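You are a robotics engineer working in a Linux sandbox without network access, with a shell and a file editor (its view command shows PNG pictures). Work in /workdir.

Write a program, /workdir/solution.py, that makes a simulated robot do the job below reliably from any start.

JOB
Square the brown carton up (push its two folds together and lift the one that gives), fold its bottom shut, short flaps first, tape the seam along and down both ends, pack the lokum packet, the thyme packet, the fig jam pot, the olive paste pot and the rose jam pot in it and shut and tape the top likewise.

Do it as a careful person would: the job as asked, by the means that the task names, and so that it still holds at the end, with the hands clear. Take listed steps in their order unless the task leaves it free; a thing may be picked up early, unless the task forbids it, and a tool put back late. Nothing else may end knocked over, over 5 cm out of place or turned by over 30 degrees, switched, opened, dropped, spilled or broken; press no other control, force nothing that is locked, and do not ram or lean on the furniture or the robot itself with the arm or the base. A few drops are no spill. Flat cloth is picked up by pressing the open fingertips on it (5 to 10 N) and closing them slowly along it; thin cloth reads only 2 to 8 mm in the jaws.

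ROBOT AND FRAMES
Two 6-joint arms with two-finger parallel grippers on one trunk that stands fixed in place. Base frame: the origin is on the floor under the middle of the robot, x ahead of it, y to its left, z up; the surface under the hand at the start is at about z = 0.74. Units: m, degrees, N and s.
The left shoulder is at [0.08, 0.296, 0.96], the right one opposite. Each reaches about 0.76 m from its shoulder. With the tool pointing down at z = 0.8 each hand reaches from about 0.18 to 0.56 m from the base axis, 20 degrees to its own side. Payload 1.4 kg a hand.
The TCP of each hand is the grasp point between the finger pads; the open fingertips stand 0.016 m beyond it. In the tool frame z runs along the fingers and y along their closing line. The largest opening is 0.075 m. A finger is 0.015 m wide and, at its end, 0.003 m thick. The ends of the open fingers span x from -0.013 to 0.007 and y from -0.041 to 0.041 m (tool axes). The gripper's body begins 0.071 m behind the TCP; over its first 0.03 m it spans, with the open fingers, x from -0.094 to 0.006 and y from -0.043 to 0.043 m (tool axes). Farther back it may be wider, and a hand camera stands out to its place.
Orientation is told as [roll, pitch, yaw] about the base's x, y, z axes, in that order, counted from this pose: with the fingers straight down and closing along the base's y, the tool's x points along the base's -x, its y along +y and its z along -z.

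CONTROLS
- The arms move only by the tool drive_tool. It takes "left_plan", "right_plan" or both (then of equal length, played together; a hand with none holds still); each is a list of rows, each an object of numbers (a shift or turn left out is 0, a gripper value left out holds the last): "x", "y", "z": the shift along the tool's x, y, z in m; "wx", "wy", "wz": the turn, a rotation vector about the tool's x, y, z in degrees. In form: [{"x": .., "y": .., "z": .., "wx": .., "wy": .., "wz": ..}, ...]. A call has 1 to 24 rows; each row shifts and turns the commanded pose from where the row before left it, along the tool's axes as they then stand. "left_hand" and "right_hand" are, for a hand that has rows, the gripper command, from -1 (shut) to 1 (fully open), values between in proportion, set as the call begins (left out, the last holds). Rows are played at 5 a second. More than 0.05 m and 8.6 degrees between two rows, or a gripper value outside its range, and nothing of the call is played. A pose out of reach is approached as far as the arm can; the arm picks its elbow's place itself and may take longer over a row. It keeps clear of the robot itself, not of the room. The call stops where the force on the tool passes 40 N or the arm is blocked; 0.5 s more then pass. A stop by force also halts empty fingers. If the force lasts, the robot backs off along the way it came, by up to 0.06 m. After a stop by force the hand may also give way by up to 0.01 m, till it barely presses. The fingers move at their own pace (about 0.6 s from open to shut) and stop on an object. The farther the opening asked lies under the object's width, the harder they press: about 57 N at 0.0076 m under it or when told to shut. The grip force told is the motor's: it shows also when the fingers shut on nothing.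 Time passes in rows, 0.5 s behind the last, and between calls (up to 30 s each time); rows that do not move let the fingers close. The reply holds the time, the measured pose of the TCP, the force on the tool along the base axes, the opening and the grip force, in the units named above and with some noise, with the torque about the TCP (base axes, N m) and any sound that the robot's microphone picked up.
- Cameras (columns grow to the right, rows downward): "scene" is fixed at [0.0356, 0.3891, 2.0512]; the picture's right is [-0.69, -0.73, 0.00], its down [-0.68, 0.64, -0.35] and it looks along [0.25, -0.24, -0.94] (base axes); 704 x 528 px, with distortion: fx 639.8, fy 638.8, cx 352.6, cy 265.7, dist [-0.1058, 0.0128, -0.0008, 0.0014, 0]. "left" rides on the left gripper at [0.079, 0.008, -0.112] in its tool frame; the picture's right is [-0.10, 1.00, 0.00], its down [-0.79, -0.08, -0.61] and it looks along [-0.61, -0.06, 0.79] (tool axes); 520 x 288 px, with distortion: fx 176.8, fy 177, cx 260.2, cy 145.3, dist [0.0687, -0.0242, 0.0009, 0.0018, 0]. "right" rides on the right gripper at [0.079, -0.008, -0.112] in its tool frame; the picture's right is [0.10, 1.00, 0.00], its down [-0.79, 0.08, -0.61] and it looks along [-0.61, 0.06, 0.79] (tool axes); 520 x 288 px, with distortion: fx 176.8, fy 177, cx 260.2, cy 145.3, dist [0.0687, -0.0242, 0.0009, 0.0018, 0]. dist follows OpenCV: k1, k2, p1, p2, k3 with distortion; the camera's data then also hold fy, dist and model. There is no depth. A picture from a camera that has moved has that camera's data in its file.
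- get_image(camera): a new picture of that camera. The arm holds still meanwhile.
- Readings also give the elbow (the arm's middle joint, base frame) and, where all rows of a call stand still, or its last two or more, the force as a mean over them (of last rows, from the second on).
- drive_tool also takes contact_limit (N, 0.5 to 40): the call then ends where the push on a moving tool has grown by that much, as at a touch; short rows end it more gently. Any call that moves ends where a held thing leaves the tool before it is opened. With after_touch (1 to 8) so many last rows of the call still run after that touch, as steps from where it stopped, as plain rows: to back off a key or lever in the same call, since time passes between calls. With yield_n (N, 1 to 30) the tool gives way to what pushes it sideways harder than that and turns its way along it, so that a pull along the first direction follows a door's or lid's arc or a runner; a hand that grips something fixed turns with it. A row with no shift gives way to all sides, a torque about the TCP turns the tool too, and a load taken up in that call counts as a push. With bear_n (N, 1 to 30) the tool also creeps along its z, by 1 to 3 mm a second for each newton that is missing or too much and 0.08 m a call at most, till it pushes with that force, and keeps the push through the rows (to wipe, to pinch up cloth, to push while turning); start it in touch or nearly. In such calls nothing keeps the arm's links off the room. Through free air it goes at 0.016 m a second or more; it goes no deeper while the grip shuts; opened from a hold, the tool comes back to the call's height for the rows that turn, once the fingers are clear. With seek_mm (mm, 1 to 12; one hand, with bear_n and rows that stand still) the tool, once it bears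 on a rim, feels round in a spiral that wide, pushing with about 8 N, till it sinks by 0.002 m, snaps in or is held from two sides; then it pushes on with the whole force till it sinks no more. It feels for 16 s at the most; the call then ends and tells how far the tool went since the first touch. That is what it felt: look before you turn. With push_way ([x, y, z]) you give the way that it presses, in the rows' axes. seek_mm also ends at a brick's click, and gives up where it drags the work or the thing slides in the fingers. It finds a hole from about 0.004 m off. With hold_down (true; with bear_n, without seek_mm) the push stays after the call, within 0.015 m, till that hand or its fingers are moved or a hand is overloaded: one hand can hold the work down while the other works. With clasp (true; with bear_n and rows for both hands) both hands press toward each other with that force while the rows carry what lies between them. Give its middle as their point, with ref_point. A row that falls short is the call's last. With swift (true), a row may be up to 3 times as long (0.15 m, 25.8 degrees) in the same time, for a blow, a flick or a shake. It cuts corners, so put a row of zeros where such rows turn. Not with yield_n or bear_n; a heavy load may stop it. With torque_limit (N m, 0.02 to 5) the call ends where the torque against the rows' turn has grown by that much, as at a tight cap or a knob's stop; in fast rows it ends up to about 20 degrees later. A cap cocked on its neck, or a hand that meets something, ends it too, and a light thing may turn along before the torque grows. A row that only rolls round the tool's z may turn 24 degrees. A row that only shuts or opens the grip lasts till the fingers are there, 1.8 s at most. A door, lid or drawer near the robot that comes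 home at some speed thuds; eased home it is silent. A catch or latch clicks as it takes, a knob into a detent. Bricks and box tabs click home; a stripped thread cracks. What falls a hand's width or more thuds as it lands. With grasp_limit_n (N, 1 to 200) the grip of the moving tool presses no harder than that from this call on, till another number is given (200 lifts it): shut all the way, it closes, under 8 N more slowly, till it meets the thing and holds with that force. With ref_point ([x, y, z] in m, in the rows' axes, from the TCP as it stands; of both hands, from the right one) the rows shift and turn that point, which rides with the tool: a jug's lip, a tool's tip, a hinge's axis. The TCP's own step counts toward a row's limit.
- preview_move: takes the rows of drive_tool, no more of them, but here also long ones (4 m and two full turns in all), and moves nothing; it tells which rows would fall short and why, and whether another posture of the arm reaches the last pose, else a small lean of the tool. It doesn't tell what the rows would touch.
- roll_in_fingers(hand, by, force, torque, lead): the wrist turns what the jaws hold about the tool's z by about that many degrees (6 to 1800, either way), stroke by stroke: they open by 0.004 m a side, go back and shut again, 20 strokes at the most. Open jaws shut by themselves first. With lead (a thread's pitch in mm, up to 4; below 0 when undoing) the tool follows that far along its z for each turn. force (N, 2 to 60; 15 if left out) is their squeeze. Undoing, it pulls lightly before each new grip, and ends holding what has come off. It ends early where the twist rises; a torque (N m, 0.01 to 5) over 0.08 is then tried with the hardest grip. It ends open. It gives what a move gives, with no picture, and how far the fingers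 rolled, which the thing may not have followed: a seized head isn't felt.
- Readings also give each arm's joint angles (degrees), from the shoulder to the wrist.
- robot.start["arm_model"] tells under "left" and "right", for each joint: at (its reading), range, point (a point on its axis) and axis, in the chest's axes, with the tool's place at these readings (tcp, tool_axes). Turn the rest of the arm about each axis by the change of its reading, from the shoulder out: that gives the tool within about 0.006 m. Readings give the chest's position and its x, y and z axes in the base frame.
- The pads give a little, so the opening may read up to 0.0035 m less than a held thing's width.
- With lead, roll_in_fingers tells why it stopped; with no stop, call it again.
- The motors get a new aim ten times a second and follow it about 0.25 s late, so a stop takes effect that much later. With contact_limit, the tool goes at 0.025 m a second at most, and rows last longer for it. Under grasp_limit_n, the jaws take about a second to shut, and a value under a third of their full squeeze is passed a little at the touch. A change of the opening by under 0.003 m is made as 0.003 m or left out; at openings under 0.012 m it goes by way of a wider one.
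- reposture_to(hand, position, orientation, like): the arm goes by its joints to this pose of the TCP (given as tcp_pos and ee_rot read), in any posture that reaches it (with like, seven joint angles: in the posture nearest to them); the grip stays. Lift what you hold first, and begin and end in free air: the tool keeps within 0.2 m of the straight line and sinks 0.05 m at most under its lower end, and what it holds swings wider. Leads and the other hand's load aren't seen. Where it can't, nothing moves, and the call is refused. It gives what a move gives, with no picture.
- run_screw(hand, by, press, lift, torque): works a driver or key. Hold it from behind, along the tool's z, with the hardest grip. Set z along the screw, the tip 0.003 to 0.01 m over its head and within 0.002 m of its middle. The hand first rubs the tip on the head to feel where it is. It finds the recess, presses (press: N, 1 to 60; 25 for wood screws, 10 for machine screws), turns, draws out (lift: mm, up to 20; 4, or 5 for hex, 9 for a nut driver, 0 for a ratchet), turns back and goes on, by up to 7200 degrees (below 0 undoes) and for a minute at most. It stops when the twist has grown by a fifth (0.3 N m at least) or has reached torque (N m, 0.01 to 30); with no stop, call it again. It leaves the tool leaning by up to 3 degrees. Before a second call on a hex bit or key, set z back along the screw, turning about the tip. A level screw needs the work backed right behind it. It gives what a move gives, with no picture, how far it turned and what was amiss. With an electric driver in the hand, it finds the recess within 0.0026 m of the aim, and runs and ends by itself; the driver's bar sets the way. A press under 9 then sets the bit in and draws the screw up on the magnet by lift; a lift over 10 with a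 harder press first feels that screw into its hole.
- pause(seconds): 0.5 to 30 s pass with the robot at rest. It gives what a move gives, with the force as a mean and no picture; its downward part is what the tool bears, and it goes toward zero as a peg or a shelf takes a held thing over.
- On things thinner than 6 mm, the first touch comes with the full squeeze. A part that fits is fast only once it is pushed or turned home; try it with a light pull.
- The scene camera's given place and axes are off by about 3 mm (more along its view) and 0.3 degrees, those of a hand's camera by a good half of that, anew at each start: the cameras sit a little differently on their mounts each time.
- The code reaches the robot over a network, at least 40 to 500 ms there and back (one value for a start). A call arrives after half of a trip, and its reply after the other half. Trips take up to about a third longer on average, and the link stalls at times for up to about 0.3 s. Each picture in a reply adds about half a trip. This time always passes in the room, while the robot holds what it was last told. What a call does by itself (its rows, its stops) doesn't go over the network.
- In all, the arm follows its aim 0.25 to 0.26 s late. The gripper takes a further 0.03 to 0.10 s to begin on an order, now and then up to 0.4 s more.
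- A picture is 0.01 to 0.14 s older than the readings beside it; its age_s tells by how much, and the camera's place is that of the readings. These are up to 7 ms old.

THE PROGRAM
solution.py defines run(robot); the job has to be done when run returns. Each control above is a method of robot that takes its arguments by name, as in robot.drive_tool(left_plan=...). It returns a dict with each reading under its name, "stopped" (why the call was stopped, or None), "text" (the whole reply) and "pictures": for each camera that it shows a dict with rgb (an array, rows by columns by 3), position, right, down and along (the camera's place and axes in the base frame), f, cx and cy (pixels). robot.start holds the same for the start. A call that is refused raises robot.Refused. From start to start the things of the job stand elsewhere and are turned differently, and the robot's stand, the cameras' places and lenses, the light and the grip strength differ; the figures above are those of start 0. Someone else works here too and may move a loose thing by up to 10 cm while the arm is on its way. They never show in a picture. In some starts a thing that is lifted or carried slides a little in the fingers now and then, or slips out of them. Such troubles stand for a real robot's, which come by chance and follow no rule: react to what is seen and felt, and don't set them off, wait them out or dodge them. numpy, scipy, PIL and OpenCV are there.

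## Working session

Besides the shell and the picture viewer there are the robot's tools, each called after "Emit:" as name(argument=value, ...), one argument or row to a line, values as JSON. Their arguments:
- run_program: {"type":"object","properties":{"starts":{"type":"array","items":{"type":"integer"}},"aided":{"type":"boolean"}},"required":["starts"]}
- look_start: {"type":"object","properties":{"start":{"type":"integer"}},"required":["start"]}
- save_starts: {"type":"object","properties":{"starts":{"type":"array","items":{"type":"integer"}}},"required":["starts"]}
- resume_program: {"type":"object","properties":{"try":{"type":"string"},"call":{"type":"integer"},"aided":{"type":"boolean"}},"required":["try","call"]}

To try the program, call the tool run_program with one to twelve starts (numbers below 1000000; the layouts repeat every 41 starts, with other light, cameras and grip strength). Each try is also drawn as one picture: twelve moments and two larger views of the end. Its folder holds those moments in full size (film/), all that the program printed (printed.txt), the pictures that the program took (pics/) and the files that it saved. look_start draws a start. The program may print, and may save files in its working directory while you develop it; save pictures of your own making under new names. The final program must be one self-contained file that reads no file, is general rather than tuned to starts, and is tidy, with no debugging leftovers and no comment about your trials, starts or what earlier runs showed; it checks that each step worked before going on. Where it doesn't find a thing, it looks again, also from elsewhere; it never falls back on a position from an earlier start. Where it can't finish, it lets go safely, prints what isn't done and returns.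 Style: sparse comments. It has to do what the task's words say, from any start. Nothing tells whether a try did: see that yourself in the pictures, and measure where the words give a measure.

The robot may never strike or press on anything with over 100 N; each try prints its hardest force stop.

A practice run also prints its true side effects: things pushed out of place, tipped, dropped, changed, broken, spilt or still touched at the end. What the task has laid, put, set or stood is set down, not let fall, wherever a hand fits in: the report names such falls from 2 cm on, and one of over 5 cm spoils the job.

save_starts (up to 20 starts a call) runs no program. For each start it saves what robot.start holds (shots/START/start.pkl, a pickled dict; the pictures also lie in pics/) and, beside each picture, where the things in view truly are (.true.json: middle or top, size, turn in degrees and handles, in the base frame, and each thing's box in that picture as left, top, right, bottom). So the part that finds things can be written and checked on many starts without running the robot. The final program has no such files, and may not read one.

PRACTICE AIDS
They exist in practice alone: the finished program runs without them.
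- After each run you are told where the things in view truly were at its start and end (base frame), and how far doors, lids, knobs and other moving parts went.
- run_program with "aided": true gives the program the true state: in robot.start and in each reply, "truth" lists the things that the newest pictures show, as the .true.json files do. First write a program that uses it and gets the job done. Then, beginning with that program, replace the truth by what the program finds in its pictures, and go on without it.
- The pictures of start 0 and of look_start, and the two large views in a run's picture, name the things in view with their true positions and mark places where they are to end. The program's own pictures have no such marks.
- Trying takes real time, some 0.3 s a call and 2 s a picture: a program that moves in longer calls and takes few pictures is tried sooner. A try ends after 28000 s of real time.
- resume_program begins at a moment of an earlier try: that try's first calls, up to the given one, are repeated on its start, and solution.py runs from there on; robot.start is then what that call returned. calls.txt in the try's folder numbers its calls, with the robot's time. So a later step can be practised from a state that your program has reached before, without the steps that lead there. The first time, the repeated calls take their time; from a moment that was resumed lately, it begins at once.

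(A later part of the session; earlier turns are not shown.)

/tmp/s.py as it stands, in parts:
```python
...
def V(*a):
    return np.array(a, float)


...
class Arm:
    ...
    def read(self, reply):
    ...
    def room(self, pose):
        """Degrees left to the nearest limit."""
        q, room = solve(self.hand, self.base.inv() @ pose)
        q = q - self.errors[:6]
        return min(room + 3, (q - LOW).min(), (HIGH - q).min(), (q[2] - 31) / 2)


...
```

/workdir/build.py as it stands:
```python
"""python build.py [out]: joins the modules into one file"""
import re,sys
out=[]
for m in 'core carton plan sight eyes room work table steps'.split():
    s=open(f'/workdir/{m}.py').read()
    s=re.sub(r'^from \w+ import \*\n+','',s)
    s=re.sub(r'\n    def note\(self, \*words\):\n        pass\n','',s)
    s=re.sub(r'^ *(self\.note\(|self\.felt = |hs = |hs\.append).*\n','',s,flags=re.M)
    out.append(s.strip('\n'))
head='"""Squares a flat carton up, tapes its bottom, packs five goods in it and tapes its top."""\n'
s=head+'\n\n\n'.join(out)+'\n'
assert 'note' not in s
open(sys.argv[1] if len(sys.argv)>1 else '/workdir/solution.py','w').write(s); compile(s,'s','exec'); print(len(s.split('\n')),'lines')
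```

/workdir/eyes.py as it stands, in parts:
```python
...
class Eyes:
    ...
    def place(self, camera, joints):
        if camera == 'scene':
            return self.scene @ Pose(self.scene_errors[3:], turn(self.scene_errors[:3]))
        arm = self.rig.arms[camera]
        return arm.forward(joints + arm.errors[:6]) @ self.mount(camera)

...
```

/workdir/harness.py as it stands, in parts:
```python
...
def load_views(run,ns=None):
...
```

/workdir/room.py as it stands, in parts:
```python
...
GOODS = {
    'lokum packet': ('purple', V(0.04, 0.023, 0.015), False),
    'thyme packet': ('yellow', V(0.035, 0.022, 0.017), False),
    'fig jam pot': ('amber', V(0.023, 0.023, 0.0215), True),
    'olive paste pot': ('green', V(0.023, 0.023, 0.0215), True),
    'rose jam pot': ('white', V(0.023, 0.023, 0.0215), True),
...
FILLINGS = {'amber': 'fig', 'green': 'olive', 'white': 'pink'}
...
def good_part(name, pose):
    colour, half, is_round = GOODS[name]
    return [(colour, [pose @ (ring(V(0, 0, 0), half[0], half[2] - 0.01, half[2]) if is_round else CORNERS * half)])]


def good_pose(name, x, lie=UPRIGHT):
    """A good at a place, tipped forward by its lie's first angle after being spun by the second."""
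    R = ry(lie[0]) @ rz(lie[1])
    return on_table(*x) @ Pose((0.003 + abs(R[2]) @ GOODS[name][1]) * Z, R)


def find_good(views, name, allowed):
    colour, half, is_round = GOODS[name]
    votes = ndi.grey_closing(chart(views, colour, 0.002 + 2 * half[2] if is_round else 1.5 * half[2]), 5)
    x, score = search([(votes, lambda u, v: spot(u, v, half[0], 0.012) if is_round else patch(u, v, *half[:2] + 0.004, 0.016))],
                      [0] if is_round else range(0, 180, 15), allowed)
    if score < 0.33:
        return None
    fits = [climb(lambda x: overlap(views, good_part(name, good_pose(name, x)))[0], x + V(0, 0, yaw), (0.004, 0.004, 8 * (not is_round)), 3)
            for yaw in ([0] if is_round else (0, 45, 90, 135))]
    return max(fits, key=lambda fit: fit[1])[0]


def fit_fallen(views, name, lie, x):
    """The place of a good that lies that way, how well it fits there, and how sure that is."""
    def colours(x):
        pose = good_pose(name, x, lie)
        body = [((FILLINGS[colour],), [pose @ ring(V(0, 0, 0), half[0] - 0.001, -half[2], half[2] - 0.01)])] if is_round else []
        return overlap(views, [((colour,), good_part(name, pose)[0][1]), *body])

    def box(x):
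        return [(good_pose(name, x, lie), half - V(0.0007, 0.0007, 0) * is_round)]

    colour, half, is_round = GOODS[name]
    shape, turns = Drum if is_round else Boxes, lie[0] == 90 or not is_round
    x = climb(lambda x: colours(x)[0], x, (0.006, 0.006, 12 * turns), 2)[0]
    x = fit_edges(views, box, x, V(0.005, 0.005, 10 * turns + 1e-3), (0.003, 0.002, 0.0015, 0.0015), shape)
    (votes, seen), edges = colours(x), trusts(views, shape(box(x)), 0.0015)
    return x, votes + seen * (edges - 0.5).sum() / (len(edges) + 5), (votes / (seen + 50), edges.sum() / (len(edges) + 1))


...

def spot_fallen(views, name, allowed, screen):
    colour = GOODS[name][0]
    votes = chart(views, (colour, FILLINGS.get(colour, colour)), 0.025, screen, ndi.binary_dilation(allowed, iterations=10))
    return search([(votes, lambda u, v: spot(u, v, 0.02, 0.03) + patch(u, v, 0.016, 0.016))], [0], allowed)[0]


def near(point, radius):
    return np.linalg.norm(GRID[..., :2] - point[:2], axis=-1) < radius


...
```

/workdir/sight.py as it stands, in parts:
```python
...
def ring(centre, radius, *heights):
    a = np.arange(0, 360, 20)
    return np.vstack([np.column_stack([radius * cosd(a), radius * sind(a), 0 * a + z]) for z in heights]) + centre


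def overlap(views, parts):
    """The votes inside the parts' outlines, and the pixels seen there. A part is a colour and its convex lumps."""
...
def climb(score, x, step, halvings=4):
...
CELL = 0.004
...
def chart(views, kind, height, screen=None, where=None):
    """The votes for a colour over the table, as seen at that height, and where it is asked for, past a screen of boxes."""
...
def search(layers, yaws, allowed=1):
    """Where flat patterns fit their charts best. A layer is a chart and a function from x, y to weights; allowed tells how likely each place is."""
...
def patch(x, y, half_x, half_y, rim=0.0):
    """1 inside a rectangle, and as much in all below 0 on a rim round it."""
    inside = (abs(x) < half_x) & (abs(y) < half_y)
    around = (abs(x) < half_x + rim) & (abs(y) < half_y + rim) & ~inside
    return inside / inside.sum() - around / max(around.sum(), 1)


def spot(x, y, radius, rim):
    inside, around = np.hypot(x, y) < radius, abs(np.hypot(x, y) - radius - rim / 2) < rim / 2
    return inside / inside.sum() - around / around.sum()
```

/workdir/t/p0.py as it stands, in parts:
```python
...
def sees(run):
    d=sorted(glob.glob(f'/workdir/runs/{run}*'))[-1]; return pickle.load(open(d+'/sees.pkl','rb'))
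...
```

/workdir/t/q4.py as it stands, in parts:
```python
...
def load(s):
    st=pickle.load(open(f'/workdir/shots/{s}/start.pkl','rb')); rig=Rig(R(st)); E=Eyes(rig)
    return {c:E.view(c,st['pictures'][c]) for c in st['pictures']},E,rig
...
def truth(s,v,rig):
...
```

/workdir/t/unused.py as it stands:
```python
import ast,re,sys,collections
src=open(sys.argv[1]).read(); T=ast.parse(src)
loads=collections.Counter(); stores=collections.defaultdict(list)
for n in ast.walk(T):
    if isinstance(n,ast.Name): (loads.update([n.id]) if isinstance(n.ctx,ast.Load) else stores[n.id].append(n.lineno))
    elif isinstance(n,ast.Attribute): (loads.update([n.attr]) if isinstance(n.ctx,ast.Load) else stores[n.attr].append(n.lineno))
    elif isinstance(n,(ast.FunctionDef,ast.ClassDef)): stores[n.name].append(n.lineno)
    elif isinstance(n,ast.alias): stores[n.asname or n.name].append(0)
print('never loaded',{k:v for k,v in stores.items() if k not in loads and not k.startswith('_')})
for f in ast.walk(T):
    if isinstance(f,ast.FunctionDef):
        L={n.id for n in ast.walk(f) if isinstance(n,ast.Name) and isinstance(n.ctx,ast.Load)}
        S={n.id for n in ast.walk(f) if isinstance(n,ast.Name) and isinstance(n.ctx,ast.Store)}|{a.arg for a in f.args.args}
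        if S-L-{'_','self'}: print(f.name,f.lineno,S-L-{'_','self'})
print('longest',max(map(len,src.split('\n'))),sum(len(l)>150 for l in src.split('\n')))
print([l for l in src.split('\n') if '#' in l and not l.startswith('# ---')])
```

```bash
cd /workdir && cat > t/r3.py <<'EOF'
import sys; sys.path.insert(0,'/workdir')
from harness import *
import room, multiprocessing as mp
name='rose jam pot'
def parts(x):
    pose=good_pose(name,x)
    return good_part(name,pose)+[('pink',[pose@ring(V(0,0,0),0.022,0.003,0.0115)])]
def share(views,x):
    votes,seen=overlap(views,parts(x)); return votes/(seen+50)
def one(case):
    run,ns,c=case; views=load_views(run,ns); c=V(*c); tray=[v.truth.get('cream gift tray') for v in views if v.truth.get('cream gift tray')]
    allowed=near(c,.14)*1.
    allowed=np.maximum(allowed,1.35*near(c+V(.02,.01,0),.035))
    err=lambda x:np.nan if x is None else 1000*np.hypot(*(x[:2]-c[:2]))
    old=room.find_good(views,name,allowed)
    x,score=search([(chart(views,('pink',),0.031).clip(0),lambda u,v:1.*(abs(np.hypot(u,v)-0.021)<0.007))],[0],allowed)
    y=climb(lambda x:overlap(views,parts(x))[0],x,(0.004,0.004,0),3)[0]
    z=None if old is None else climb(lambda x:overlap(views,parts(x))[0],old,(0.004,0.004,0),3)[0]
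    return run,ns,err(old),err(x),score,err(y),share(views,y),err(z),np.nan if z is None else share(views,z)
if __name__=='__main__':
    cv2.setNumThreads(1)
    with mp.Pool(2) as P: R=P.map(one,pickle.load(open('t/rose.pkl','rb')),4)
    for r in R: print(r[0][:14].ljust(14),str(r[1]).ljust(14),'old %5.1f | ring %5.1f %.2f -> %5.1f %.2f | old-> %5.1f %.2f'%r[2:])
    print(np.nanmedian([r[2:] for r in R],0))
EOF
time python t/r3.py
```

```text
083_start28    [532, 533]     old   3.2 | ring  99.3 0.26 -> 136.5 -0.89 | old->   3.6 0.51
083_start28    [598, 599]     old   4.0 | ring  12.8 0.39 ->   6.0 0.63 | old->   6.0 0.63
083_start29    [525, 526]     old   6.1 | ring  11.4 0.40 ->   2.2 0.50 | old->   2.1 0.50
083_start29    [547, 548]     old   3.4 | ring   1.4 0.28 ->   2.5 0.56 | old->   2.5 0.56
083_start30    [487, 488]     old   4.5 | ring  95.2 0.44 -> 162.2 0.00 | old->   3.9 0.51
083_start30    [551, 552]     old   2.2 | ring 126.7 0.73 -> 116.7 -0.75 | old->   3.2 0.47
083_start31    [492, 493]     old  12.5 | ring   5.1 0.28 ->  10.4 0.53 | old->  10.4 0.53
083_start31    [560, 561]     old  11.2 | ring   5.1 0.40 ->   8.7 0.67 | old->   8.7 0.67
083_start32    [140, 141]     old   nan | ring  19.0 0.27 ->  11.5 0.28 | old->   nan nan
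083_start32    [156, 157]     old   nan | ring 114.5 0.00 -> 114.5 0.00 | old->   nan nan
083_start33    [498, 499]     old   5.6 | ring 108.1 0.59 -> 150.4 0.55 | old->   6.8 0.64
083_start33    [564, 565]     old   5.8 | ring  13.9 0.37 ->   8.5 0.55 | old->   8.5 0.55
083_start35    [559, 560]     old   8.5 | ring   0.0 0.20 ->   6.4 0.68 | old->   6.4 0.68
083_start35    [623, 624]     old   8.9 | ring   5.7 0.32 ->   7.3 0.57 | old->   7.3 0.57
083_start36    [475, 476]     old   3.2 | ring   2.8 0.09 ->   2.2 0.42 | old->   2.5 0.42
083_start36    [544, 545]     old   3.6 | ring   6.3 0.24 ->   5.0 0.49 | old->   5.0 0.49
084_start100   [472, 473]     old   1.0 | ring   7.1 0.16 ->   1.8 0.66 | old->   1.8 0.66
084_start100   [532, 533]     old   4.0 | ring  14.2 0.32 ->   1.0 0.49 | old->   2.1 0.49
084_start101   [501, 502]     old   6.0 | ring 100.7 0.95 -> 166.4 0.00 | old->   4.6 0.62
084_start101   [569, 570]     old   6.9 | ring   5.8 0.37 ->   5.6 0.61 | old->   5.6 0.61
084_start32    [543, 544]     old   5.5 | ring   7.1 0.05 ->   4.5 0.25 | old->   4.5 0.25
084_start32    [614, 615]     old   5.1 | ring  10.3 0.13 ->   6.5 0.33 | old->   6.5 0.33
084_start37    [505, 506]     old   nan | ring  43.9 0.00 ->  43.9 0.00 | old->   nan nan
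084_start37    [524, 525]     old   5.5 | ring   2.8 0.22 ->   4.1 0.62 | old->   4.5 0.63
084_start38    [615, 616]     old   nan | ring 139.6 0.03 -> 237.7 0.00 | old->   nan nan
084_start38    [651, 652]     old   nan | ring 139.6 0.02 -> 237.7 0.00 | old->   nan nan
084_start39    [480, 481]     old   4.6 | ring  75.7 0.26 -> 155.3 0.00 | old->   5.1 0.63
084_start39    [540, 541]     old   6.0 | ring  19.7 0.48 ->   7.8 0.69 | old->   7.1 0.68
084_start55    [599, 600]     old   nan | ring   6.4 0.14 ->  13.9 0.00 | old->   nan nan
084_start55    [618, 619]     old   5.4 | ring   6.4 0.22 ->   4.5 0.43 | old->   4.5 0.43
084_start76    [569, 570]     old   9.8 | ring   7.3 0.22 ->   9.5 0.49 | old->   9.5 0.49
084_start76    [681, 682]     old   9.2 | ring   9.2 0.36 ->   8.0 0.53 | old->   8.0 0.53
085_start143   [657, 658]     old   0.0 | ring   4.1 0.09 ->   1.8 0.38 | old->   1.8 0.38
085_start143   [682, 683]     old   3.2 | ring   1.0 0.25 ->   1.0 0.46 | old->   1.0 0.46
085_start43    [89, 90]       old   9.9 | ring  11.4 0.40 ->   6.7 0.23 | old->   7.8 0.23
085_start43    [104, 105]     old   9.0 | ring  11.4 0.41 ->   6.7 0.24 | old->   7.8 0.24
085_start48    [514, 515]     old   8.1 | ring   3.6 0.14 ->   7.5 0.56 | old->   7.5 0.56
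085_start48    [539, 540]     old  10.0 | ring   7.3 0.20 ->   8.5 0.49 | old->   8.5 0.49
085_start50    [466, 467]     old   8.2 | ring 118.8 0.16 -> 163.7 0.00 | old->   7.6 0.57
085_start50    [529, 530]     old   5.6 | ring   6.0 0.41 ->   4.5 0.68 | old->   4.5 0.68
085_start64    [567, 568]     old   nan | ring 123.2 0.00 -> 289.7 -0.88 | old->   nan nan
085_start64    [591, 592]     old  10.0 | ring   7.1 0.23 ->   8.1 0.55 | old->   8.1 0.55
085_start79    [525, 526]     old   nan | ring  33.5 0.00 ->  20.1 0.00 | old->   nan nan
085_start79    [546, 547]     old   4.5 | ring 138.2 0.76 -> 140.8 -0.68 | old->   3.5 0.70
085_start85    [799, 800]     old   5.6 | ring  11.4 0.24 ->   7.1 0.41 | old->   7.6 0.40
085_start85    [822, 823]     old   6.5 | ring   9.5 0.21 ->   7.3 0.46 | old->   7.3 0.46
085_start96    [703, 704]     old   5.9 | ring  12.1 0.06 ->   4.6 0.65 | old->   5.9 0.62
085_start96    [710, 711]     old   4.6 | ring  12.1 0.06 ->   4.6 0.64 | old->   4.6 0.64
087_start43    [665, 666]     old   1.0 | ring   8.2 0.29 ->   2.0 0.53 | old->   2.0 0.53
087_start43    [822, 823]     old   0.5 | ring   5.0 0.38 ->   2.5 0.47 | old->   2.5 0.47
087_start46    [523, 524]     old   4.5 | ring   4.1 0.27 ->   3.6 0.60 | old->   3.6 0.60
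087_start46    [605, 606]     old   5.3 | ring   3.0 0.37 ->   3.6 0.68 | old->   3.6 0.68
087_start47    [710, 711]     old   4.5 | ring   6.4 0.15 ->   7.2 0.07 | old->   5.7 0.08
087_start47    [759, 760]     old   3.0 | ring   6.4 0.32 ->   2.7 0.47 | old->   2.7 0.47
087_start52    [685, 686]     old   8.6 | ring  32.2 0.59 ->   6.5 0.56 | old->   6.5 0.56
087_start52    [709, 710]     old   5.6 | ring   8.9 0.53 ->   5.5 0.66 | old->   5.5 0.66
087_start56    [659, 660]     old   5.4 | ring  28.6 0.17 ->   3.2 0.53 | old->   3.2 0.53
087_start56    [686, 687]     old   2.7 | ring 128.8 0.60 -> 196.5 0.00 | old->   2.7 0.51
087_start58    [737, 738]     old   3.6 | ring   5.8 0.11 ->   4.2 0.36 | old->   4.2 0.36
087_start58    [761, 762]     old   2.2 | ring   5.1 0.26 ->   3.5 0.38 | old->   3.5 0.38
087_start62    [120, 121]     old   nan | ring 138.4 0.01 ->  67.3 0.00 | old->   nan nan
087_start62    [136, 137]     old   nan | ring   6.7 0.13 ->  12.2 0.15 | old->   nan nan
087_start96    [752, 753]     old   7.6 | ring 139.9 0.53 -> 166.7 -0.76 | old->   6.7 0.60
087_start96    [774, 775]     old   6.3 | ring   4.1 0.13 ->   7.5 0.50 | old->   7.5 0.50
098_start5006  [617, 618]     old   7.4 | ring   8.2 0.09 ->   7.1 0.72 | old->   7.1 0.72
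098_start5006  [693, 694]     old   9.7 | ring  41.2 0.28 ->  79.9 0.07 | old->   9.4 0.62
098_start5044  [538, 539]     old   2.5 | ring 121.8 0.98 -> 148.4 -0.68 | old->   1.1 0.57
098_start5044  [607, 608]     old   2.7 | ring  14.1 0.42 ->   0.0 0.54 | old->   0.7 0.54
098_start6015  [499, 500]     old   3.5 | ring   2.8 0.20 ->   2.7 0.65 | old->   2.7 0.65
098_start6015  [523, 524]     old   6.3 | ring   2.8 0.21 ->   3.2 0.61 | old->   3.2 0.61
098_start6015  [549, 550]     old   1.5 | ring   2.8 0.25 ->   1.8 0.66 | old->   1.8 0.66
098_start6015  [574, 575]     old  90.0 | ring   2.8 0.27 ->   1.1 0.59 | old->  89.9 0.98
098_start6015  [638, 639]     old   9.7 | ring   2.8 0.26 ->   6.5 0.70 | old->   9.7 0.71
098_start6015  [689, 690]     old   9.7 | ring   2.8 0.26 ->   9.8 0.71 | old->   9.8 0.71
098_start6016  [692, 693]     old   4.7 | ring  90.0 0.43 -> 158.4 0.00 | old->   4.5 0.49
098_start6016  [767, 768]     old   7.2 | ring   7.3 0.41 ->   6.7 0.59 | old->   6.1 0.57
098_start6015  [574, 575]     old  90.0 | ring   2.8 0.27 ->   1.1 0.59 | old->  89.9 0.98
[5.59  8.246 0.258 7.071 0.49  5.148 0.559]
real	0m9.145s
user	0m16.038s
sys	0m0.994s
```

```bash
cd /workdir && cat > t/e1.py <<'EOF'
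import sys; sys.path.insert(0,'/workdir')
s=open('/workdir/room.py').read()
a=s.index("def find_good("); b=s.index("def fit_fallen(")
s=s[:a]+'''def jam_near(views, screen=None, where=None):
    """From 0 to 1: whether rose jam shows a pot's radius from each place. Its white lid alone may look like the tray."""
    hoop = np.float32(abs(CELL * np.hypot(*np.mgrid[-7:8, -7:8]) - 0.021) < 0.007)
    return np.tanh(4 * cv2.filter2D(chart(views, ('pink',), 0.031, screen, where).clip(0), -1, hoop / hoop.sum()))


def find_good(views, name, allowed):
    def outline(u, v):
        return spot(u, v, half[0], 0.012) if is_round else patch(u, v, *half[:2] + 0.004, 0.016)

    def colours(x):
        pose = good_pose(name, x)
        jam = [('pink', [pose @ ring(V(0, 0, 0), 0.022, 0.003, 0.0115)])] if colour == 'white' else []
        return overlap(views, good_part(name, pose) + jam)[0]

    colour, half, is_round = GOODS[name]
    votes = ndi.grey_closing(chart(views, colour, 0.002 + 2 * half[2] if is_round else 1.5 * half[2]), 5)
    layers = [(votes, outline)]
    if colour == 'white':
        layers = [(2 * votes, outline), (jam_near(views) * ndi.uniform_filter(votes, 7).clip(0), lambda u, v: np.hypot(u, v) < CELL)]
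    x, score = search(layers, [0] if is_round else range(0, 180, 15), allowed)
    if score < 0.33:
        return None
    fits = [climb(colours, x + V(0, 0, yaw), (0.004, 0.004, 8 * (not is_round)), 3) for yaw in ([0] if is_round else (0, 45, 90, 135))]
    return max(fits, key=lambda fit: fit[1])[0]


'''+s[b:]
a=s.index("def spot_fallen("); b=s.index("def near(")
s=s[:a]+'''def spot_fallen(views, name, allowed, screen):
    colour, where = GOODS[name][0], ndi.binary_dilation(allowed, iterations=10)
    votes = chart(views, (colour, FILLINGS.get(colour, colour)), 0.025, screen, where)
    if colour == 'white':
        allowed = allowed * (0.25 + jam_near(views, screen, where))
    return search([(votes, lambda u, v: spot(u, v, 0.02, 0.03) + patch(u, v, 0.016, 0.016))], [0], allowed)[0]


'''+s[b:]
open('/workdir/room.py','w').write(s)
EOF
python t/e1.py && cp old/room_098.py t/room_old.py && cat > t/r3.py <<'EOF'
import sys; sys.path.insert(0,'/workdir'); sys.path.insert(0,'/workdir/t')
from harness import *
import room, room_old, multiprocessing as mp
name='rose jam pot'
def one(case):
    run,ns,c=case; views=load_views(run,ns); c=V(*c)
    err=lambda x:np.nan if x is None else 1000*np.hypot(*(x[:2]-c[:2])); out=[]
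    for off in (V(.02,.01,0),V(.06,-.04,0)):
        allowed=np.maximum(near(c+off,.14),1.35*near(c+off,.035))
        out+=[err(m.find_good(views,name,allowed)) for m in (room_old,room)]
    return run,ns,*out
if __name__=='__main__':
    cv2.setNumThreads(1)
    C=pickle.load(open('t/rose.pkl','rb'))
    for r in sorted(glob.glob('/workdir/runs/08[3-7]*')+glob.glob('/workdir/runs/098*')):
        if not os.path.exists(r+'/sees.pkl'): continue
        S=pickle.load(open(r+'/shots.pkl','rb'))
        for k,s in enumerate(S):
            t=s['truth'].get(name)
            if k>3 and s['camera']=='scene' and S[k-1]['camera']==S[k-2]['camera']=='left' and S[k-1]['n']==s['n']-1 and t and t['centre'][2]<.768 and not t.get('tilt') and all(np.linalg.norm(q['pose'].p-t['centre'])<.5 for q in S[k-2:k]):
                C.append((os.path.basename(r),[S[k-2]['n'],S[k-1]['n'],s['n']],t['centre'])); break
    with mp.Pool(2) as P: R=P.map(one,C,4)
    for r in R:
        if not max(r[2:])<12 or np.isnan(r[2:]).any(): print(r[0][:14].ljust(14),str(r[1]).ljust(18),'old %5.1f new %5.1f | moved: old %5.1f new %5.1f'%r[2:])
    print(len(R),np.nanmedian([r[2:] for r in R],0),np.nanpercentile([r[2:] for r in R],90,0))
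EOF
time python t/r3.py; cat t/f1.py
```

```text
083_start31    [492, 493]         old  12.5 new  10.4 | moved: old  12.5 new  10.4
083_start32    [140, 141]         old   nan new   nan | moved: old   nan new   nan
083_start32    [156, 157]         old   nan new   nan | moved: old   nan new   nan
084_start37    [505, 506]         old   nan new   nan | moved: old   nan new   nan
084_start38    [615, 616]         old   nan new   nan | moved: old   nan new   nan
084_start38    [651, 652]         old   nan new   nan | moved: old   nan new   nan
084_start55    [599, 600]         old   nan new   nan | moved: old   nan new   nan
085_start64    [567, 568]         old   nan new   nan | moved: old   nan new   nan
085_start79    [525, 526]         old   nan new   nan | moved: old   nan new   nan
087_start52    [685, 686]         old   8.6 new   6.5 | moved: old 172.7 new   6.5
087_start52    [709, 710]         old   5.6 new   5.5 | moved: old 172.7 new   5.5
087_start62    [120, 121]         old 136.5 new 136.5 | moved: old 136.5 new 136.5
087_start62    [136, 137]         old 151.6 new 151.6 | moved: old 151.6 new 151.6
098_start6015  [574, 575]         old  90.0 new   1.1 | moved: old  90.0 new   1.1
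098_start6015  [638, 639]         old   9.7 new   6.5 | moved: old  55.5 new   6.5
098_start6015  [689, 690]         old   9.7 new   9.8 | moved: old  54.4 new   9.8
098_start6015  [574, 575]         old  90.0 new   1.1 | moved: old  90.0 new   1.1
100 [5.511 4.61  5.511 4.61 ] [10.037  8.5   11.164  8.5  ]
import sys; sys.path.insert(0,'/workdir')
from harness import *
run=sys.argv[1]; d=sorted(glob.glob(f'/workdir/runs/{run}*'))[0]
names={n[:5]:n for n in GOODS}
S=pickle.load(open(d+'/shots.pkl','rb'))
for l in open(d+'/log.txt'):
    m=re.match(r'#(\d+) lie (.{5}) spot \[(-?\d+), (-?\d+)\].* true \[(-?\d+), (-?\d+), (-?\d+)\] tilt (\S+) yaw (\S+) ?(old)?',l)
    if not m: continue
    n=int(m[1]); name=names[m[2]]; c=V(*map(int,m.groups()[4:7]))/1000; x=V(c[0]+int(m[3])/1000,c[1]+int(m[4])/1000,0)
    ns=[s['n'] for s in S if s['n']<=n and s['camera']=='left'][-2:]
    views=load_views(run,ns); t=time.time()
    lie,place,worth,share=find_lie(views,name,x)
    print(ns,name[:5],'spot',m[3],m[4],'->',lie,xyw(place-c*V(1,1,0)),round(worth),np.round(share,2),'true',mm(c),m[8],m[9],m[10] or '',f'{time.time()-t:.1f}s',flush=True)
real	0m22.898s
user	0m40.709s
sys	0m2.482s
```

```bash
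cd /workdir && rm t/room_old.py && python build.py && python t/unused.py solution.py; wc -l solution.py; timeout 200 python t/fz.py 'range(1,4)' 2>&1 | tail -5; cp solution.py old/solution_099.py; python -c "
import random; random.seed(); s=random.sample(range(10000,999999),24); print(s,[x%41 for x in s])"
```

```text
2713 lines
never loaded {'run': [2697]}
hide 756 {'eye'}
longest 163 8
["# Joint offsets, the base's tilt and shift, and the camera's turn and shift on its mount.", '# The arms stop this short of the trunk.', '# Each takes brightness, redness and yellowness, counted from those of the table.', '# Colour, half sizes, and whether it is round.', "# The colour of a pot's body, by that of its lid.", '# Half the length, half the width, and the height.', '# Where the hand lets go of each good, across and along the carton.']
2712 solution.py
failed 0 of 3 cpu 8
[819744, 282699, 976689, 624325, 813556, 129963, 626443, 644186, 389671, 908574, 939933, 398964, 945097, 934490, 501704, 227746, 538538, 593019, 117449, 393426, 129641, 518825, 683705, 677230] [31, 4, 28, 18, 34, 34, 4, 35, 7, 14, 8, 34, 6, 18, 28, 32, 3, 36, 25, 31, 40, 11, 30, 33]
```

Emit:
run_program(
  starts=[819744,282699,976689,624325,813556,644186,389671,908574],
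)

```text
start 819744: the program ran to its end; ended at 1345 s after 841 calls; force stops 0; side effects: none; picture: runs/099_start819744/film.png
truly, at the start (base frame, m): lokum packet middle [0.536, 0.182, 0.759], turned 23.0 degrees; brown carton inside top [0.474, -0.094, 0.813], turned -96.0 degrees; thyme packet middle [0.647, 0.23, 0.761], turned 23.0 degrees; fig jam pot middle [0.478, 0.242, 0.765], turned 23.0 degrees; olive paste pot middle [0.552, 0.274, 0.765], turned 23.0 degrees; rose jam pot middle [0.625, 0.305, 0.765], turned 23.0 degrees; brown carton front bottom flap middle [0.432, -0.09, 0.742], turned to 0.0 degrees (shut 90.0, open 0.0); brown carton left bottom flap middle [0.439, -0.06, 0.748], turned to 0.0 degrees (shut 90.0, open 0.0); brown carton back bottom flap middle [0.418, -0.229, 0.751], turned to 0.0 degrees (shut 90.0, open 0.0); brown carton left wall middle [0.521, -0.069, 0.748], turned to 2.0 degrees (shut 90.0, open 0.0); brown carton back wall middle [0.503, -0.238, 0.751], turned to 178.0 degrees (shut 90.0, open 0.0); brown carton left top flap middle [0.603, -0.077, 0.748], turned to 0.0 degrees (shut 90.0, open 0.0); brown carton front top flap middle [0.604, -0.107, 0.742], turned to 0.0 degrees (shut 90.0, open 0.0); brown carton back top flap middle [0.589, -0.247, 0.751], turned to 0.0 degrees (shut 90.0, open 0.0); cream gift tray middle [0.58, 0.245, 0.746], turned 23.0 degrees; carton leaflet middle [0.759, -0.123, 0.873], turned -98.0 degrees
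truly, at the end (base frame, m): brown carton middle [0.367, -0.129, 0.792], turned 136.0 degrees; red tape gun middle [0.507, -0.519, 0.769], turned 24.0 degrees
truly, parts that move: brown carton front bottom flap turns from 90 (shut) to 0 (open) degrees: 0 at the start, -2.9 to 90.3 on the way, 90 at the end; brown carton left bottom flap turns from 90 (shut) to 0 (open) degrees: 0 at the start, 0 to 144.5 on the way, 89.7 at the end; brown carton back bottom flap turns from 90 (shut) to 0 (open) degrees: 0 at the start, -3.3 to 90.6 on the way, 90 at the end; brown carton left wall turns from 90 (shut) to 0 (open) degrees: 2 at the start, 2 to 114.5 on the way, 87.2 at the end; brown carton back wall turns from 90 (shut) to 0 (open) degrees: 178 at the start, 65.5 to 178 on the way, 92.8 at the end; brown carton left top flap turns from 90 (shut) to 0 (open) degrees: 0 at the start, -65.5 to 124 on the way, 90.1 at the end; brown carton front top flap turns from 90 (shut) to 0 (open) degrees: 0 at the start, -2.5 to 90.2 on the way, 90.2 at the end; brown carton back top flap turns from 90 (shut) to 0 (open) degrees: 0 at the start, -4.5 to 90.6 on the way, 90.4 at the end
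The carton is packed and taped.

start 282699: the program ran to its end; ended at 1258 s after 752 calls; force stops 0; side effects: none; picture: runs/099_start282699/film.png
truly, at the start (base frame, m): brown carton middle [0.388, -0.052, 0.742], turned -106.0 degrees; lokum packet middle [0.401, 0.393, 0.759], turned -75.0 degrees; brown carton inside top [0.345, -0.039, 0.813], turned -106.0 degrees; thyme packet middle [0.432, 0.277, 0.761], turned -75.0 degrees; fig jam pot middle [0.469, 0.442, 0.765], turned -75.0 degrees; olive paste pot middle [0.489, 0.365, 0.765], turned -75.0 degrees; rose jam pot middle [0.51, 0.288, 0.765], turned -75.0 degrees; brown carton left bottom flap middle [0.317, 0.0, 0.748], turned to 0.0 degrees (shut 90.0, open 0.0); brown carton front bottom flap middle [0.305, -0.027, 0.742], turned to 0.0 degrees (shut 90.0, open 0.0); brown carton left wall middle [0.397, -0.023, 0.748], turned to 2.0 degrees (shut 90.0, open 0.0); brown carton back bottom flap middle [0.266, -0.162, 0.751], turned to 0.0 degrees (shut 90.0, open 0.0); brown carton back wall middle [0.349, -0.186, 0.751], turned to 178.0 degrees (shut 90.0, open 0.0); brown carton left top flap middle [0.476, -0.046, 0.748], turned to 0.0 degrees (shut 90.0, open 0.0); brown carton front top flap middle [0.471, -0.076, 0.742], turned to 0.0 degrees (shut 90.0, open 0.0); brown carton back top flap middle [0.432, -0.21, 0.751], turned to 0.0 degrees (shut 90.0, open 0.0); carton leaflet middle [0.64, -0.074, 0.873], turned -89.0 degrees
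truly, at the end (base frame, m): brown carton middle [0.361, -0.136, 0.792], turned 134.0 degrees; red tape gun middle [0.414, -0.437, 0.769], turned -4.0 degrees; cream gift tray middle [0.457, 0.341, 0.746], turned -75.0 degrees
truly, parts that move: brown carton left bottom flap turns from 90 (shut) to 0 (open) degrees: 0 at the start, -0.3 to 147.5 on the way, 89.7 at the end; brown carton front bottom flap turns from 90 (shut) to 0 (open) degrees: 0 at the start, -3.1 to 90.3 on the way, 90 at the end; brown carton left wall turns from 90 (shut) to 0 (open) degrees: 2 at the start, 2 to 117.1 on the way, 87.3 at the end; brown carton back bottom flap turns from 90 (shut) to 0 (open) degrees: 0 at the start, -2.6 to 90.6 on the way, 90 at the end; brown carton back wall turns from 90 (shut) to 0 (open) degrees: 178 at the start, 62.9 to 178 on the way, 92.7 at the end; brown carton left top flap turns from 90 (shut) to 0 (open) degrees: 0 at the start, -69.6 to 123.4 on the way, 90 at the end; brown carton front top flap turns from 90 (shut) to 0 (open) degrees: 0 at the start, -3 to 90.3 on the way, 90.3 at the end; brown carton back top flap turns from 90 (shut) to 0 (open) degrees: 0 at the start, -1.6 to 90.7 on the way, 90.3 at the end
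The carton is packed and taped.

start 976689: the program ran to its end; ended at 1336 s after 846 calls; force stops 0; side effects: none; picture: runs/099_start976689/film.png
truly, at the start (base frame, m): brown carton middle [0.56, -0.197, 0.742], turned -117.0 degrees; lokum packet middle [0.59, 0.105, 0.759], turned 68.0 degrees; brown carton inside top [0.52, -0.177, 0.813], turned -117.0 degrees; thyme packet middle [0.634, 0.217, 0.761], turned 68.0 degrees; fig jam pot middle [0.506, 0.106, 0.765], turned 68.0 degrees; olive paste pot middle [0.536, 0.181, 0.765], turned 68.0 degrees; rose jam pot middle [0.565, 0.255, 0.765], turned 68.0 degrees; brown carton back bottom flap middle [0.419, -0.282, 0.751], turned to 0.0 degrees (shut 90.0, open 0.0); brown carton front bottom flap middle [0.483, -0.157, 0.742], turned to 0.0 degrees (shut 90.0, open 0.0); brown carton left bottom flap middle [0.5, -0.132, 0.748], turned to 0.0 degrees (shut 90.0, open 0.0); brown carton back wall middle [0.495, -0.321, 0.751], turned to 178.0 degrees (shut 90.0, open 0.0); brown carton left wall middle [0.573, -0.17, 0.748], turned to 2.0 degrees (shut 90.0, open 0.0); brown carton back top flap middle [0.572, -0.361, 0.751], turned to 0.0 degrees (shut 90.0, open 0.0); brown carton front top flap middle [0.636, -0.237, 0.742], turned to 0.0 degrees (shut 90.0, open 0.0); brown carton left top flap middle [0.647, -0.208, 0.748], turned to 0.0 degrees (shut 90.0, open 0.0); red tape gun middle [0.556, -0.521, 0.769], turned 7.0 degrees
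truly, at the end (base frame, m): brown carton middle [0.376, -0.132, 0.792], turned 137.0 degrees; red tape gun middle [0.552, -0.52, 0.769], turned 7.0 degrees
truly, parts that move: brown carton back bottom flap turns from 90 (shut) to 0 (open) degrees: 0 at the start, -3.2 to 90.4 on the way, 90 at the end; brown carton front bottom flap turns from 90 (shut) to 0 (open) degrees: 0 at the start, -2.6 to 90.3 on the way, 90 at the end; brown carton left bottom flap turns from 90 (shut) to 0 (open) degrees: 0 at the start, 0 to 138.5 on the way, 89.7 at the end; brown carton back wall turns from 90 (shut) to 0 (open) degrees: 178 at the start, 66.8 to 178 on the way, 92.8 at the end; brown carton left wall turns from 90 (shut) to 0 (open) degrees: 2 at the start, 2 to 113.2 on the way, 87.2 at the end; brown carton back top flap turns from 90 (shut) to 0 (open) degrees: 0 at the start, -0.6 to 90.5 on the way, 90.3 at the end; brown carton front top flap turns from 90 (shut) to 0 (open) degrees: 0 at the start, -3 to 90.3 on the way, 90.3 at the end; brown carton left top flap turns from 90 (shut) to 0 (open) degrees: 0 at the start, -64.4 to 123.4 on the way, 90 at the end
The carton is packed and taped.

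start 624325: the program ran to its end; ended at 1354 s after 830 calls; force stops 0; side effects: none; picture: runs/099_start624325/film.png
truly, at the start (base frame, m): brown carton middle [0.361, -0.134, 0.742], turned -94.0 degrees; lokum packet middle [0.456, 0.275, 0.759], turned -98.0 degrees; brown carton inside top [0.316, -0.131, 0.813], turned -94.0 degrees; thyme packet middle [0.439, 0.156, 0.761], turned -98.0 degrees; fig jam pot middle [0.538, 0.293, 0.765], turned -98.0 degrees; olive paste pot middle [0.526, 0.214, 0.765], turned -98.0 degrees; rose jam pot middle [0.514, 0.135, 0.765], turned -98.0 degrees; brown carton left bottom flap middle [0.28, -0.098, 0.748], turned to 0.0 degrees (shut 90.0, open 0.0); brown carton front bottom flap middle [0.274, -0.128, 0.742], turned to 0.0 degrees (shut 90.0, open 0.0); brown carton left wall middle [0.363, -0.104, 0.748], turned to 2.0 degrees (shut 90.0, open 0.0); brown carton back bottom flap middle [0.265, -0.268, 0.751], turned to 0.0 degrees (shut 90.0, open 0.0); brown carton back wall middle [0.351, -0.273, 0.751], turned to 178.0 degrees (shut 90.0, open 0.0); brown carton left top flap middle [0.445, -0.109, 0.748], turned to 0.0 degrees (shut 90.0, open 0.0); brown carton right bottom flap middle [0.267, -0.298, 0.744], turned to -0.0 degrees (shut 90.0, open 0.0); brown carton front top flap middle [0.447, -0.14, 0.742], turned to 0.0 degrees (shut 90.0, open 0.0); brown carton right wall middle [0.349, -0.304, 0.744], turned to 2.0 degrees (shut 90.0, open 0.0)
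truly, at the end (base frame, m): brown carton middle [0.361, -0.132, 0.792], turned 134.0 degrees; red tape gun middle [0.443, -0.562, 0.769], turned 0.0 degrees
truly, parts that move: brown carton left bottom flap turns from 90 (shut) to 0 (open) degrees: 0 at the start, 0 to 149.6 on the way, 89.7 at the end; brown carton front bottom flap turns from 90 (shut) to 0 (open) degrees: 0 at the start, -3.7 to 90.3 on the way, 90 at the end; brown carton left wall turns from 90 (shut) to 0 (open) degrees: 2 at the start, 2 to 116.6 on the way, 87.2 at the end; brown carton back bottom flap turns from 90 (shut) to 0 (open) degrees: 0 at the start, -2.9 to 90.7 on the way, 90 at the end; brown carton back wall turns from 90 (shut) to 0 (open) degrees: 178 at the start, 63.4 to 178 on the way, 92.8 at the end; brown carton left top flap turns from 90 (shut) to 0 (open) degrees: 0 at the start, -71 to 125.3 on the way, 90 at the end; brown carton right bottom flap turns from 90 (shut) to 0 (open) degrees: -0 at the start, -1.4 to 138.1 on the way, 89.7 at the end; brown carton front top flap turns from 90 (shut) to 0 (open) degrees: 0 at the start, -2.8 to 90.4 on the way, 90.3 at the end
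The carton is packed and taped.

start 813556: the program ran to its end; ended at 1274 s after 761 calls; force stops 0; side effects: none; picture: runs/099_start813556/film.png
truly, at the start (base frame, m): brown carton middle [0.444, -0.048, 0.742], turned -100.0 degrees; lokum packet middle [0.545, 0.395, 0.759], turned -77.0 degrees; brown carton inside top [0.4, -0.04, 0.813], turned -100.0 degrees; thyme packet middle [0.571, 0.278, 0.761], turned -77.0 degrees; fig jam pot middle [0.614, 0.441, 0.765], turned -77.0 degrees; olive paste pot middle [0.632, 0.363, 0.765], turned -77.0 degrees; rose jam pot middle [0.649, 0.285, 0.765], turned -77.0 degrees; brown carton left bottom flap middle [0.368, -0.004, 0.748], turned to 0.0 degrees (shut 90.0, open 0.0); brown carton front bottom flap middle [0.359, -0.033, 0.742], turned to 0.0 degrees (shut 90.0, open 0.0); brown carton back bottom flap middle [0.334, -0.171, 0.751], turned to 0.0 degrees (shut 90.0, open 0.0); brown carton left wall middle [0.449, -0.019, 0.748], turned to 2.0 degrees (shut 90.0, open 0.0); brown carton back wall middle [0.419, -0.186, 0.751], turned to 178.0 degrees (shut 90.0, open 0.0); brown carton left top flap middle [0.53, -0.033, 0.748], turned to 0.0 degrees (shut 90.0, open 0.0); brown carton front top flap middle [0.529, -0.063, 0.742], turned to 0.0 degrees (shut 90.0, open 0.0); brown carton back top flap middle [0.504, -0.201, 0.751], turned to 0.0 degrees (shut 90.0, open 0.0)
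truly, at the end (base frame, m): brown carton middle [0.373, -0.133, 0.792], turned 135.0 degrees; red tape gun middle [0.514, -0.442, 0.769], turned 7.0 degrees
truly, parts that move: brown carton left bottom flap turns from 90 (shut) to 0 (open) degrees: 0 at the start, 0 to 144.8 on the way, 89.7 at the end; brown carton front bottom flap turns from 90 (shut) to 0 (open) degrees: 0 at the start, -3.1 to 90.3 on the way, 90 at the end; brown carton back bottom flap turns from 90 (shut) to 0 (open) degrees: 0 at the start, -3.4 to 90.6 on the way, 90 at the end; brown carton left wall turns from 90 (shut) to 0 (open) degrees: 2 at the start, 2 to 115.6 on the way, 87.2 at the end; brown carton back wall turns from 90 (shut) to 0 (open) degrees: 178 at the start, 64.4 to 178 on the way, 92.8 at the end; brown carton left top flap turns from 90 (shut) to 0 (open) degrees: 0 at the start, -68.1 to 128.2 on the way, 89.9 at the end; brown carton front top flap turns from 90 (shut) to 0 (open) degrees: 0 at the start, -2.9 to 90.2 on the way, 90.1 at the end; brown carton back top flap turns from 90 (shut) to 0 (open) degrees: 0 at the start, -2.6 to 90.6 on the way, 90.3 at the end
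The carton is packed and taped.

start 644186: the program ran to its end; ended at 1582 s after 854 calls; force stops 0; side effects: none; picture: runs/099_start644186/film.png
truly, at the start (base frame, m): brown carton middle [0.466, -0.225, 0.742], turned -108.0 degrees; lokum packet middle [0.431, 0.178, 0.759], turned -56.0 degrees; brown carton inside top [0.424, -0.212, 0.813], turned -108.0 degrees; thyme packet middle [0.498, 0.079, 0.761], turned -56.0 degrees; fig jam pot middle [0.478, 0.247, 0.765], turned -56.0 degrees; olive paste pot middle [0.523, 0.181, 0.765], turned -56.0 degrees; rose jam pot middle [0.568, 0.115, 0.765], turned -56.0 degrees; brown carton left bottom flap middle [0.397, -0.172, 0.748], turned to 0.0 degrees (shut 90.0, open 0.0); brown carton front bottom flap middle [0.384, -0.199, 0.742], turned to 0.0 degrees (shut 90.0, open 0.0); brown carton left wall middle [0.476, -0.197, 0.748], turned to 2.0 degrees (shut 90.0, open 0.0); brown carton back bottom flap middle [0.342, -0.333, 0.751], turned to 0.0 degrees (shut 90.0, open 0.0); brown carton back wall middle [0.424, -0.359, 0.751], turned to 178.0 degrees (shut 90.0, open 0.0); brown carton left top flap middle [0.554, -0.222, 0.748], turned to 0.0 degrees (shut 90.0, open 0.0); brown carton front top flap middle [0.549, -0.251, 0.742], turned to 0.0 degrees (shut 90.0, open 0.0); brown carton back top flap middle [0.507, -0.385, 0.751], turned to 0.0 degrees (shut 90.0, open 0.0); cream gift tray middle [0.5, 0.147, 0.746], turned -56.0 degrees
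truly, at the end (base frame, m): brown carton middle [0.361, -0.131, 0.792], turned 136.0 degrees; red tape gun middle [0.563, -0.564, 0.769], turned 6.0 degrees
truly, parts that move: brown carton left bottom flap turns from 90 (shut) to 0 (open) degrees: 0 at the start, 0 to 146 on the way, 89.7 at the end; brown carton front bottom flap turns from 90 (shut) to 0 (open) degrees: 0 at the start, -2.7 to 90.3 on the way, 90 at the end; brown carton left wall turns from 90 (shut) to 0 (open) degrees: 2 at the start, 2 to 114.3 on the way, 87.2 at the end; brown carton back bottom flap turns from 90 (shut) to 0 (open) degrees: 0 at the start, -2.7 to 90.6 on the way, 90 at the end; brown carton back wall turns from 90 (shut) to 0 (open) degrees: 178 at the start, 65.7 to 178 on the way, 92.8 at the end; brown carton left top flap turns from 90 (shut) to 0 (open) degrees: 0 at the start, -66.5 to 125.5 on the way, 90 at the end; brown carton front top flap turns from 90 (shut) to 0 (open) degrees: 0 at the start, -3.4 to 90.3 on the way, 90.3 at the end; brown carton back top flap turns from 90 (shut) to 0 (open) degrees: 0 at the start, -3 to 90.7 on the way, 90.3 at the end
The carton is packed and taped.

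start 389671: the program ran to its end; ended at 1501 s after 741 calls; force stops 0; side effects: none; picture: runs/099_start389671/film.png
truly, at the start (base frame, m): brown carton middle [0.494, -0.031, 0.742], turned -129.0 degrees; lokum packet middle [0.555, 0.394, 0.759], turned -168.0 degrees; brown carton inside top [0.459, -0.003, 0.813], turned -129.0 degrees; thyme packet middle [0.437, 0.37, 0.761], turned -168.0 degrees; fig jam pot middle [0.6, 0.324, 0.765], turned -168.0 degrees; olive paste pot middle [0.521, 0.308, 0.765], turned -168.0 degrees; rose jam pot middle [0.443, 0.292, 0.765], turned -168.0 degrees; brown carton back bottom flap middle [0.338, -0.085, 0.751], turned to 0.0 degrees (shut 90.0, open 0.0); brown carton back wall middle [0.405, -0.14, 0.751], turned to 178.0 degrees (shut 90.0, open 0.0); brown carton front bottom flap middle [0.427, 0.023, 0.742], turned to 0.0 degrees (shut 90.0, open 0.0); brown carton left bottom flap middle [0.449, 0.044, 0.748], turned to 0.0 degrees (shut 90.0, open 0.0); brown carton left wall middle [0.513, -0.008, 0.748], turned to 2.0 degrees (shut 90.0, open 0.0); brown carton back top flap middle [0.472, -0.194, 0.751], turned to 0.0 degrees (shut 90.0, open 0.0); brown carton front top flap middle [0.561, -0.086, 0.742], turned to 0.0 degrees (shut 90.0, open 0.0); brown carton left top flap middle [0.577, -0.06, 0.748], turned to 0.0 degrees (shut 90.0, open 0.0); cream gift tray middle [0.499, 0.342, 0.746], turned -168.0 degrees
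truly, at the end (base frame, m): brown carton middle [0.363, -0.135, 0.792], turned 136.0 degrees; red tape gun middle [0.556, -0.46, 0.769], turned 20.0 degrees; cream gift tray middle [0.499, 0.342, 0.746], turned -168.0 degrees
truly, parts that move: brown carton back bottom flap turns from 90 (shut) to 0 (open) degrees: 0 at the start, -3 to 90.6 on the way, 90 at the end; brown carton back wall turns from 90 (shut) to 0 (open) degrees: 178 at the start, 64.2 to 178 on the way, 92.8 at the end; brown carton front bottom flap turns from 90 (shut) to 0 (open) degrees: 0 at the start, -3.2 to 90.4 on the way, 90 at the end; brown carton left bottom flap turns from 90 (shut) to 0 (open) degrees: 0 at the start, 0 to 142.7 on the way, 89.7 at the end; brown carton left wall turns from 90 (shut) to 0 (open) degrees: 2 at the start, 2 to 115.8 on the way, 87.2 at the end; brown carton back top flap turns from 90 (shut) to 0 (open) degrees: 0 at the start, -3.4 to 90.5 on the way, 90.3 at the end; brown carton front top flap turns from 90 (shut) to 0 (open) degrees: 0 at the start, -3 to 90.3 on the way, 90.3 at the end; brown carton left top flap turns from 90 (shut) to 0 (open) degrees: 0 at the start, -68.4 to 122.5 on the way, 90 at the end
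The carton is packed and taped.

start 908574: the program ran to its end; ended at 1496 s after 880 calls; force stops 0; side effects: none; picture: runs/099_start908574/film.png
truly, at the start (base frame, m): brown carton middle [0.526, -0.293, 0.742], turned -82.0 degrees; lokum packet middle [0.568, -0.061, 0.759], turned 88.0 degrees; brown carton inside top [0.482, -0.299, 0.813], turned -82.0 degrees; thyme packet middle [0.571, 0.059, 0.761], turned 88.0 degrees; fig jam pot middle [0.489, -0.089, 0.765], turned 88.0 degrees; olive paste pot middle [0.491, -0.009, 0.765], turned 88.0 degrees; rose jam pot middle [0.494, 0.071, 0.765], turned 88.0 degrees; brown carton left bottom flap middle [0.44, -0.274, 0.748], turned to 0.0 degrees (shut 90.0, open 0.0); brown carton front bottom flap middle [0.44, -0.305, 0.742], turned to 0.0 degrees (shut 90.0, open 0.0); brown carton left wall middle [0.522, -0.263, 0.748], turned to 2.0 degrees (shut 90.0, open 0.0); brown carton back bottom flap middle [0.46, -0.443, 0.751], turned to 0.0 degrees (shut 90.0, open 0.0); brown carton back wall middle [0.545, -0.431, 0.751], turned to 178.0 degrees (shut 90.0, open 0.0); brown carton left top flap middle [0.604, -0.252, 0.748], turned to 0.0 degrees (shut 90.0, open 0.0); brown carton front top flap middle [0.612, -0.281, 0.742], turned to 0.0 degrees (shut 90.0, open 0.0); cream gift tray middle [0.53, 0.005, 0.746], turned 88.0 degrees; brown carton back top flap middle [0.631, -0.419, 0.751], turned to 0.0 degrees (shut 90.0, open 0.0)
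truly, at the end (base frame, m): brown carton middle [0.377, -0.267, 0.792], turned 139.0 degrees; brown carton front top flap middle [0.401, -0.24, 0.843], turned to 90.3 degrees (shut 90.0, open 0.0); brown carton left top flap middle [0.471, -0.255, 0.839], turned to 90.0 degrees (shut 90.0, open 0.0); brown carton left wall middle [0.499, -0.278, 0.792], turned to 87.2 degrees (shut 90.0, open 0.0); brown carton right top flap middle [0.373, -0.166, 0.839], turned to 90.0 degrees (shut 90.0, open 0.0)
truly, parts that move: brown carton left bottom flap turns from 90 (shut) to 0 (open) degrees: 0 at the start, 0 to 138.8 on the way, 89.7 at the end; brown carton front bottom flap turns from 90 (shut) to 0 (open) degrees: 0 at the start, -3.1 to 90.2 on the way, 90 at the end; brown carton left wall turns from 90 (shut) to 0 (open) degrees: 2 at the start, 2 to 114.8 on the way, 87.2 at the end; brown carton back bottom flap turns from 90 (shut) to 0 (open) degrees: 0 at the start, -2.7 to 90.6 on the way, 90 at the end; brown carton back wall turns from 90 (shut) to 0 (open) degrees: 178 at the start, 65.2 to 178 on the way, 92.8 at the end; brown carton left top flap turns from 90 (shut) to 0 (open) degrees: 0 at the start, -70.8 to 123.7 on the way, 90 at the end; brown carton front top flap turns from 90 (shut) to 0 (open) degrees: 0 at the start, -2.8 to 90.3 on the way, 90.3 at the end; brown carton back top flap turns from 90 (shut) to 0 (open) degrees: 0 at the start, -1.7 to 90.5 on the way, 90.3 at the end
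The carton is packed and taped.
```

```bash
cd /workdir && cmp solution.py old/solution_099.py && echo same && cat chk.py && python chk.py 099 819744 282699 976689 624325
```

```text
same
# chk.py RUN [starts]: per start the looks after each taping and the last look into the packed carton
import sys,glob,os,cv2,numpy as np
sys.path.insert(0,'/workdir')
from dev import save
rows=[]
for d in sorted(glob.glob(f'/workdir/runs/{sys.argv[1]}_*'),key=lambda d:int(d.split('start')[1])):
    if sys.argv[2:] and d.split('start')[1] not in sys.argv[2:]: continue
    C=[l.split() for l in open(d+'/calls.txt')]; F=sorted(glob.glob(d+'/pics/*.png'),key=lambda f:int(os.path.basename(f).split('_')[0]))
    G=[k for k,c in enumerate(C) if c[3]=='get_image']; F=F[-len(G):]
    tapes=[i for i in range(1,len(G)) if G[i]-G[i-1]>42]
    P=[k for k,c in enumerate(C) if c[3]=='pause' and 11.5<float(c[1])-float(C[k-1][1])<14.5]
    tops=[k for k in P if tapes and k>G[tapes[0]]]
    def hands(i):
        out=[]
        for j in range(i,min(i+9,len(G))):
            if j>i and G[j]-G[j-1]>5: break
            if 'scene' not in F[j]: out.append(F[j])
        return out
    def after(i):
        h=hands(i); return [h[0],next((f for f in h[1:] if 'right' in f),F[i])]
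    pick=after(tapes[0]) if tapes else []
    if tops: pick.append([F[i] for i in range(len(G)) if G[i]<tops[0] and 'left' in F[i]][-2])
    if len(tapes)>1: pick+=after(tapes[-1])
    row=[]
    for f in pick:
        im=cv2.imread(f)[...,::-1]; im=im[70:460] if 'scene' in f else im[::-1,::-1]
        im=(255*(cv2.resize(np.ascontiguousarray(im),(330,183),interpolation=cv2.INTER_AREA)/255.)**.8).astype(np.uint8)
        cv2.putText(im,d.split('start')[1]+' '+os.path.basename(f)[:-4],(4,14),0,.45,(0,255,255),1); row.append(im)
    print(d.split('/')[-1],'tapings',len(tapes),'pauses',sum(c[3]=='pause' for c in C))
    rows.append(np.hstack(row+[np.zeros((183,330,3),np.uint8)]*(5-len(row))))
save('/workdir/v/a.png',np.vstack(rows))
099_start282699 tapings 2 pauses 10
099_start624325 tapings 2 pauses 10
099_start819744 tapings 2 pauses 10
099_start976689 tapings 2 pauses 10
```

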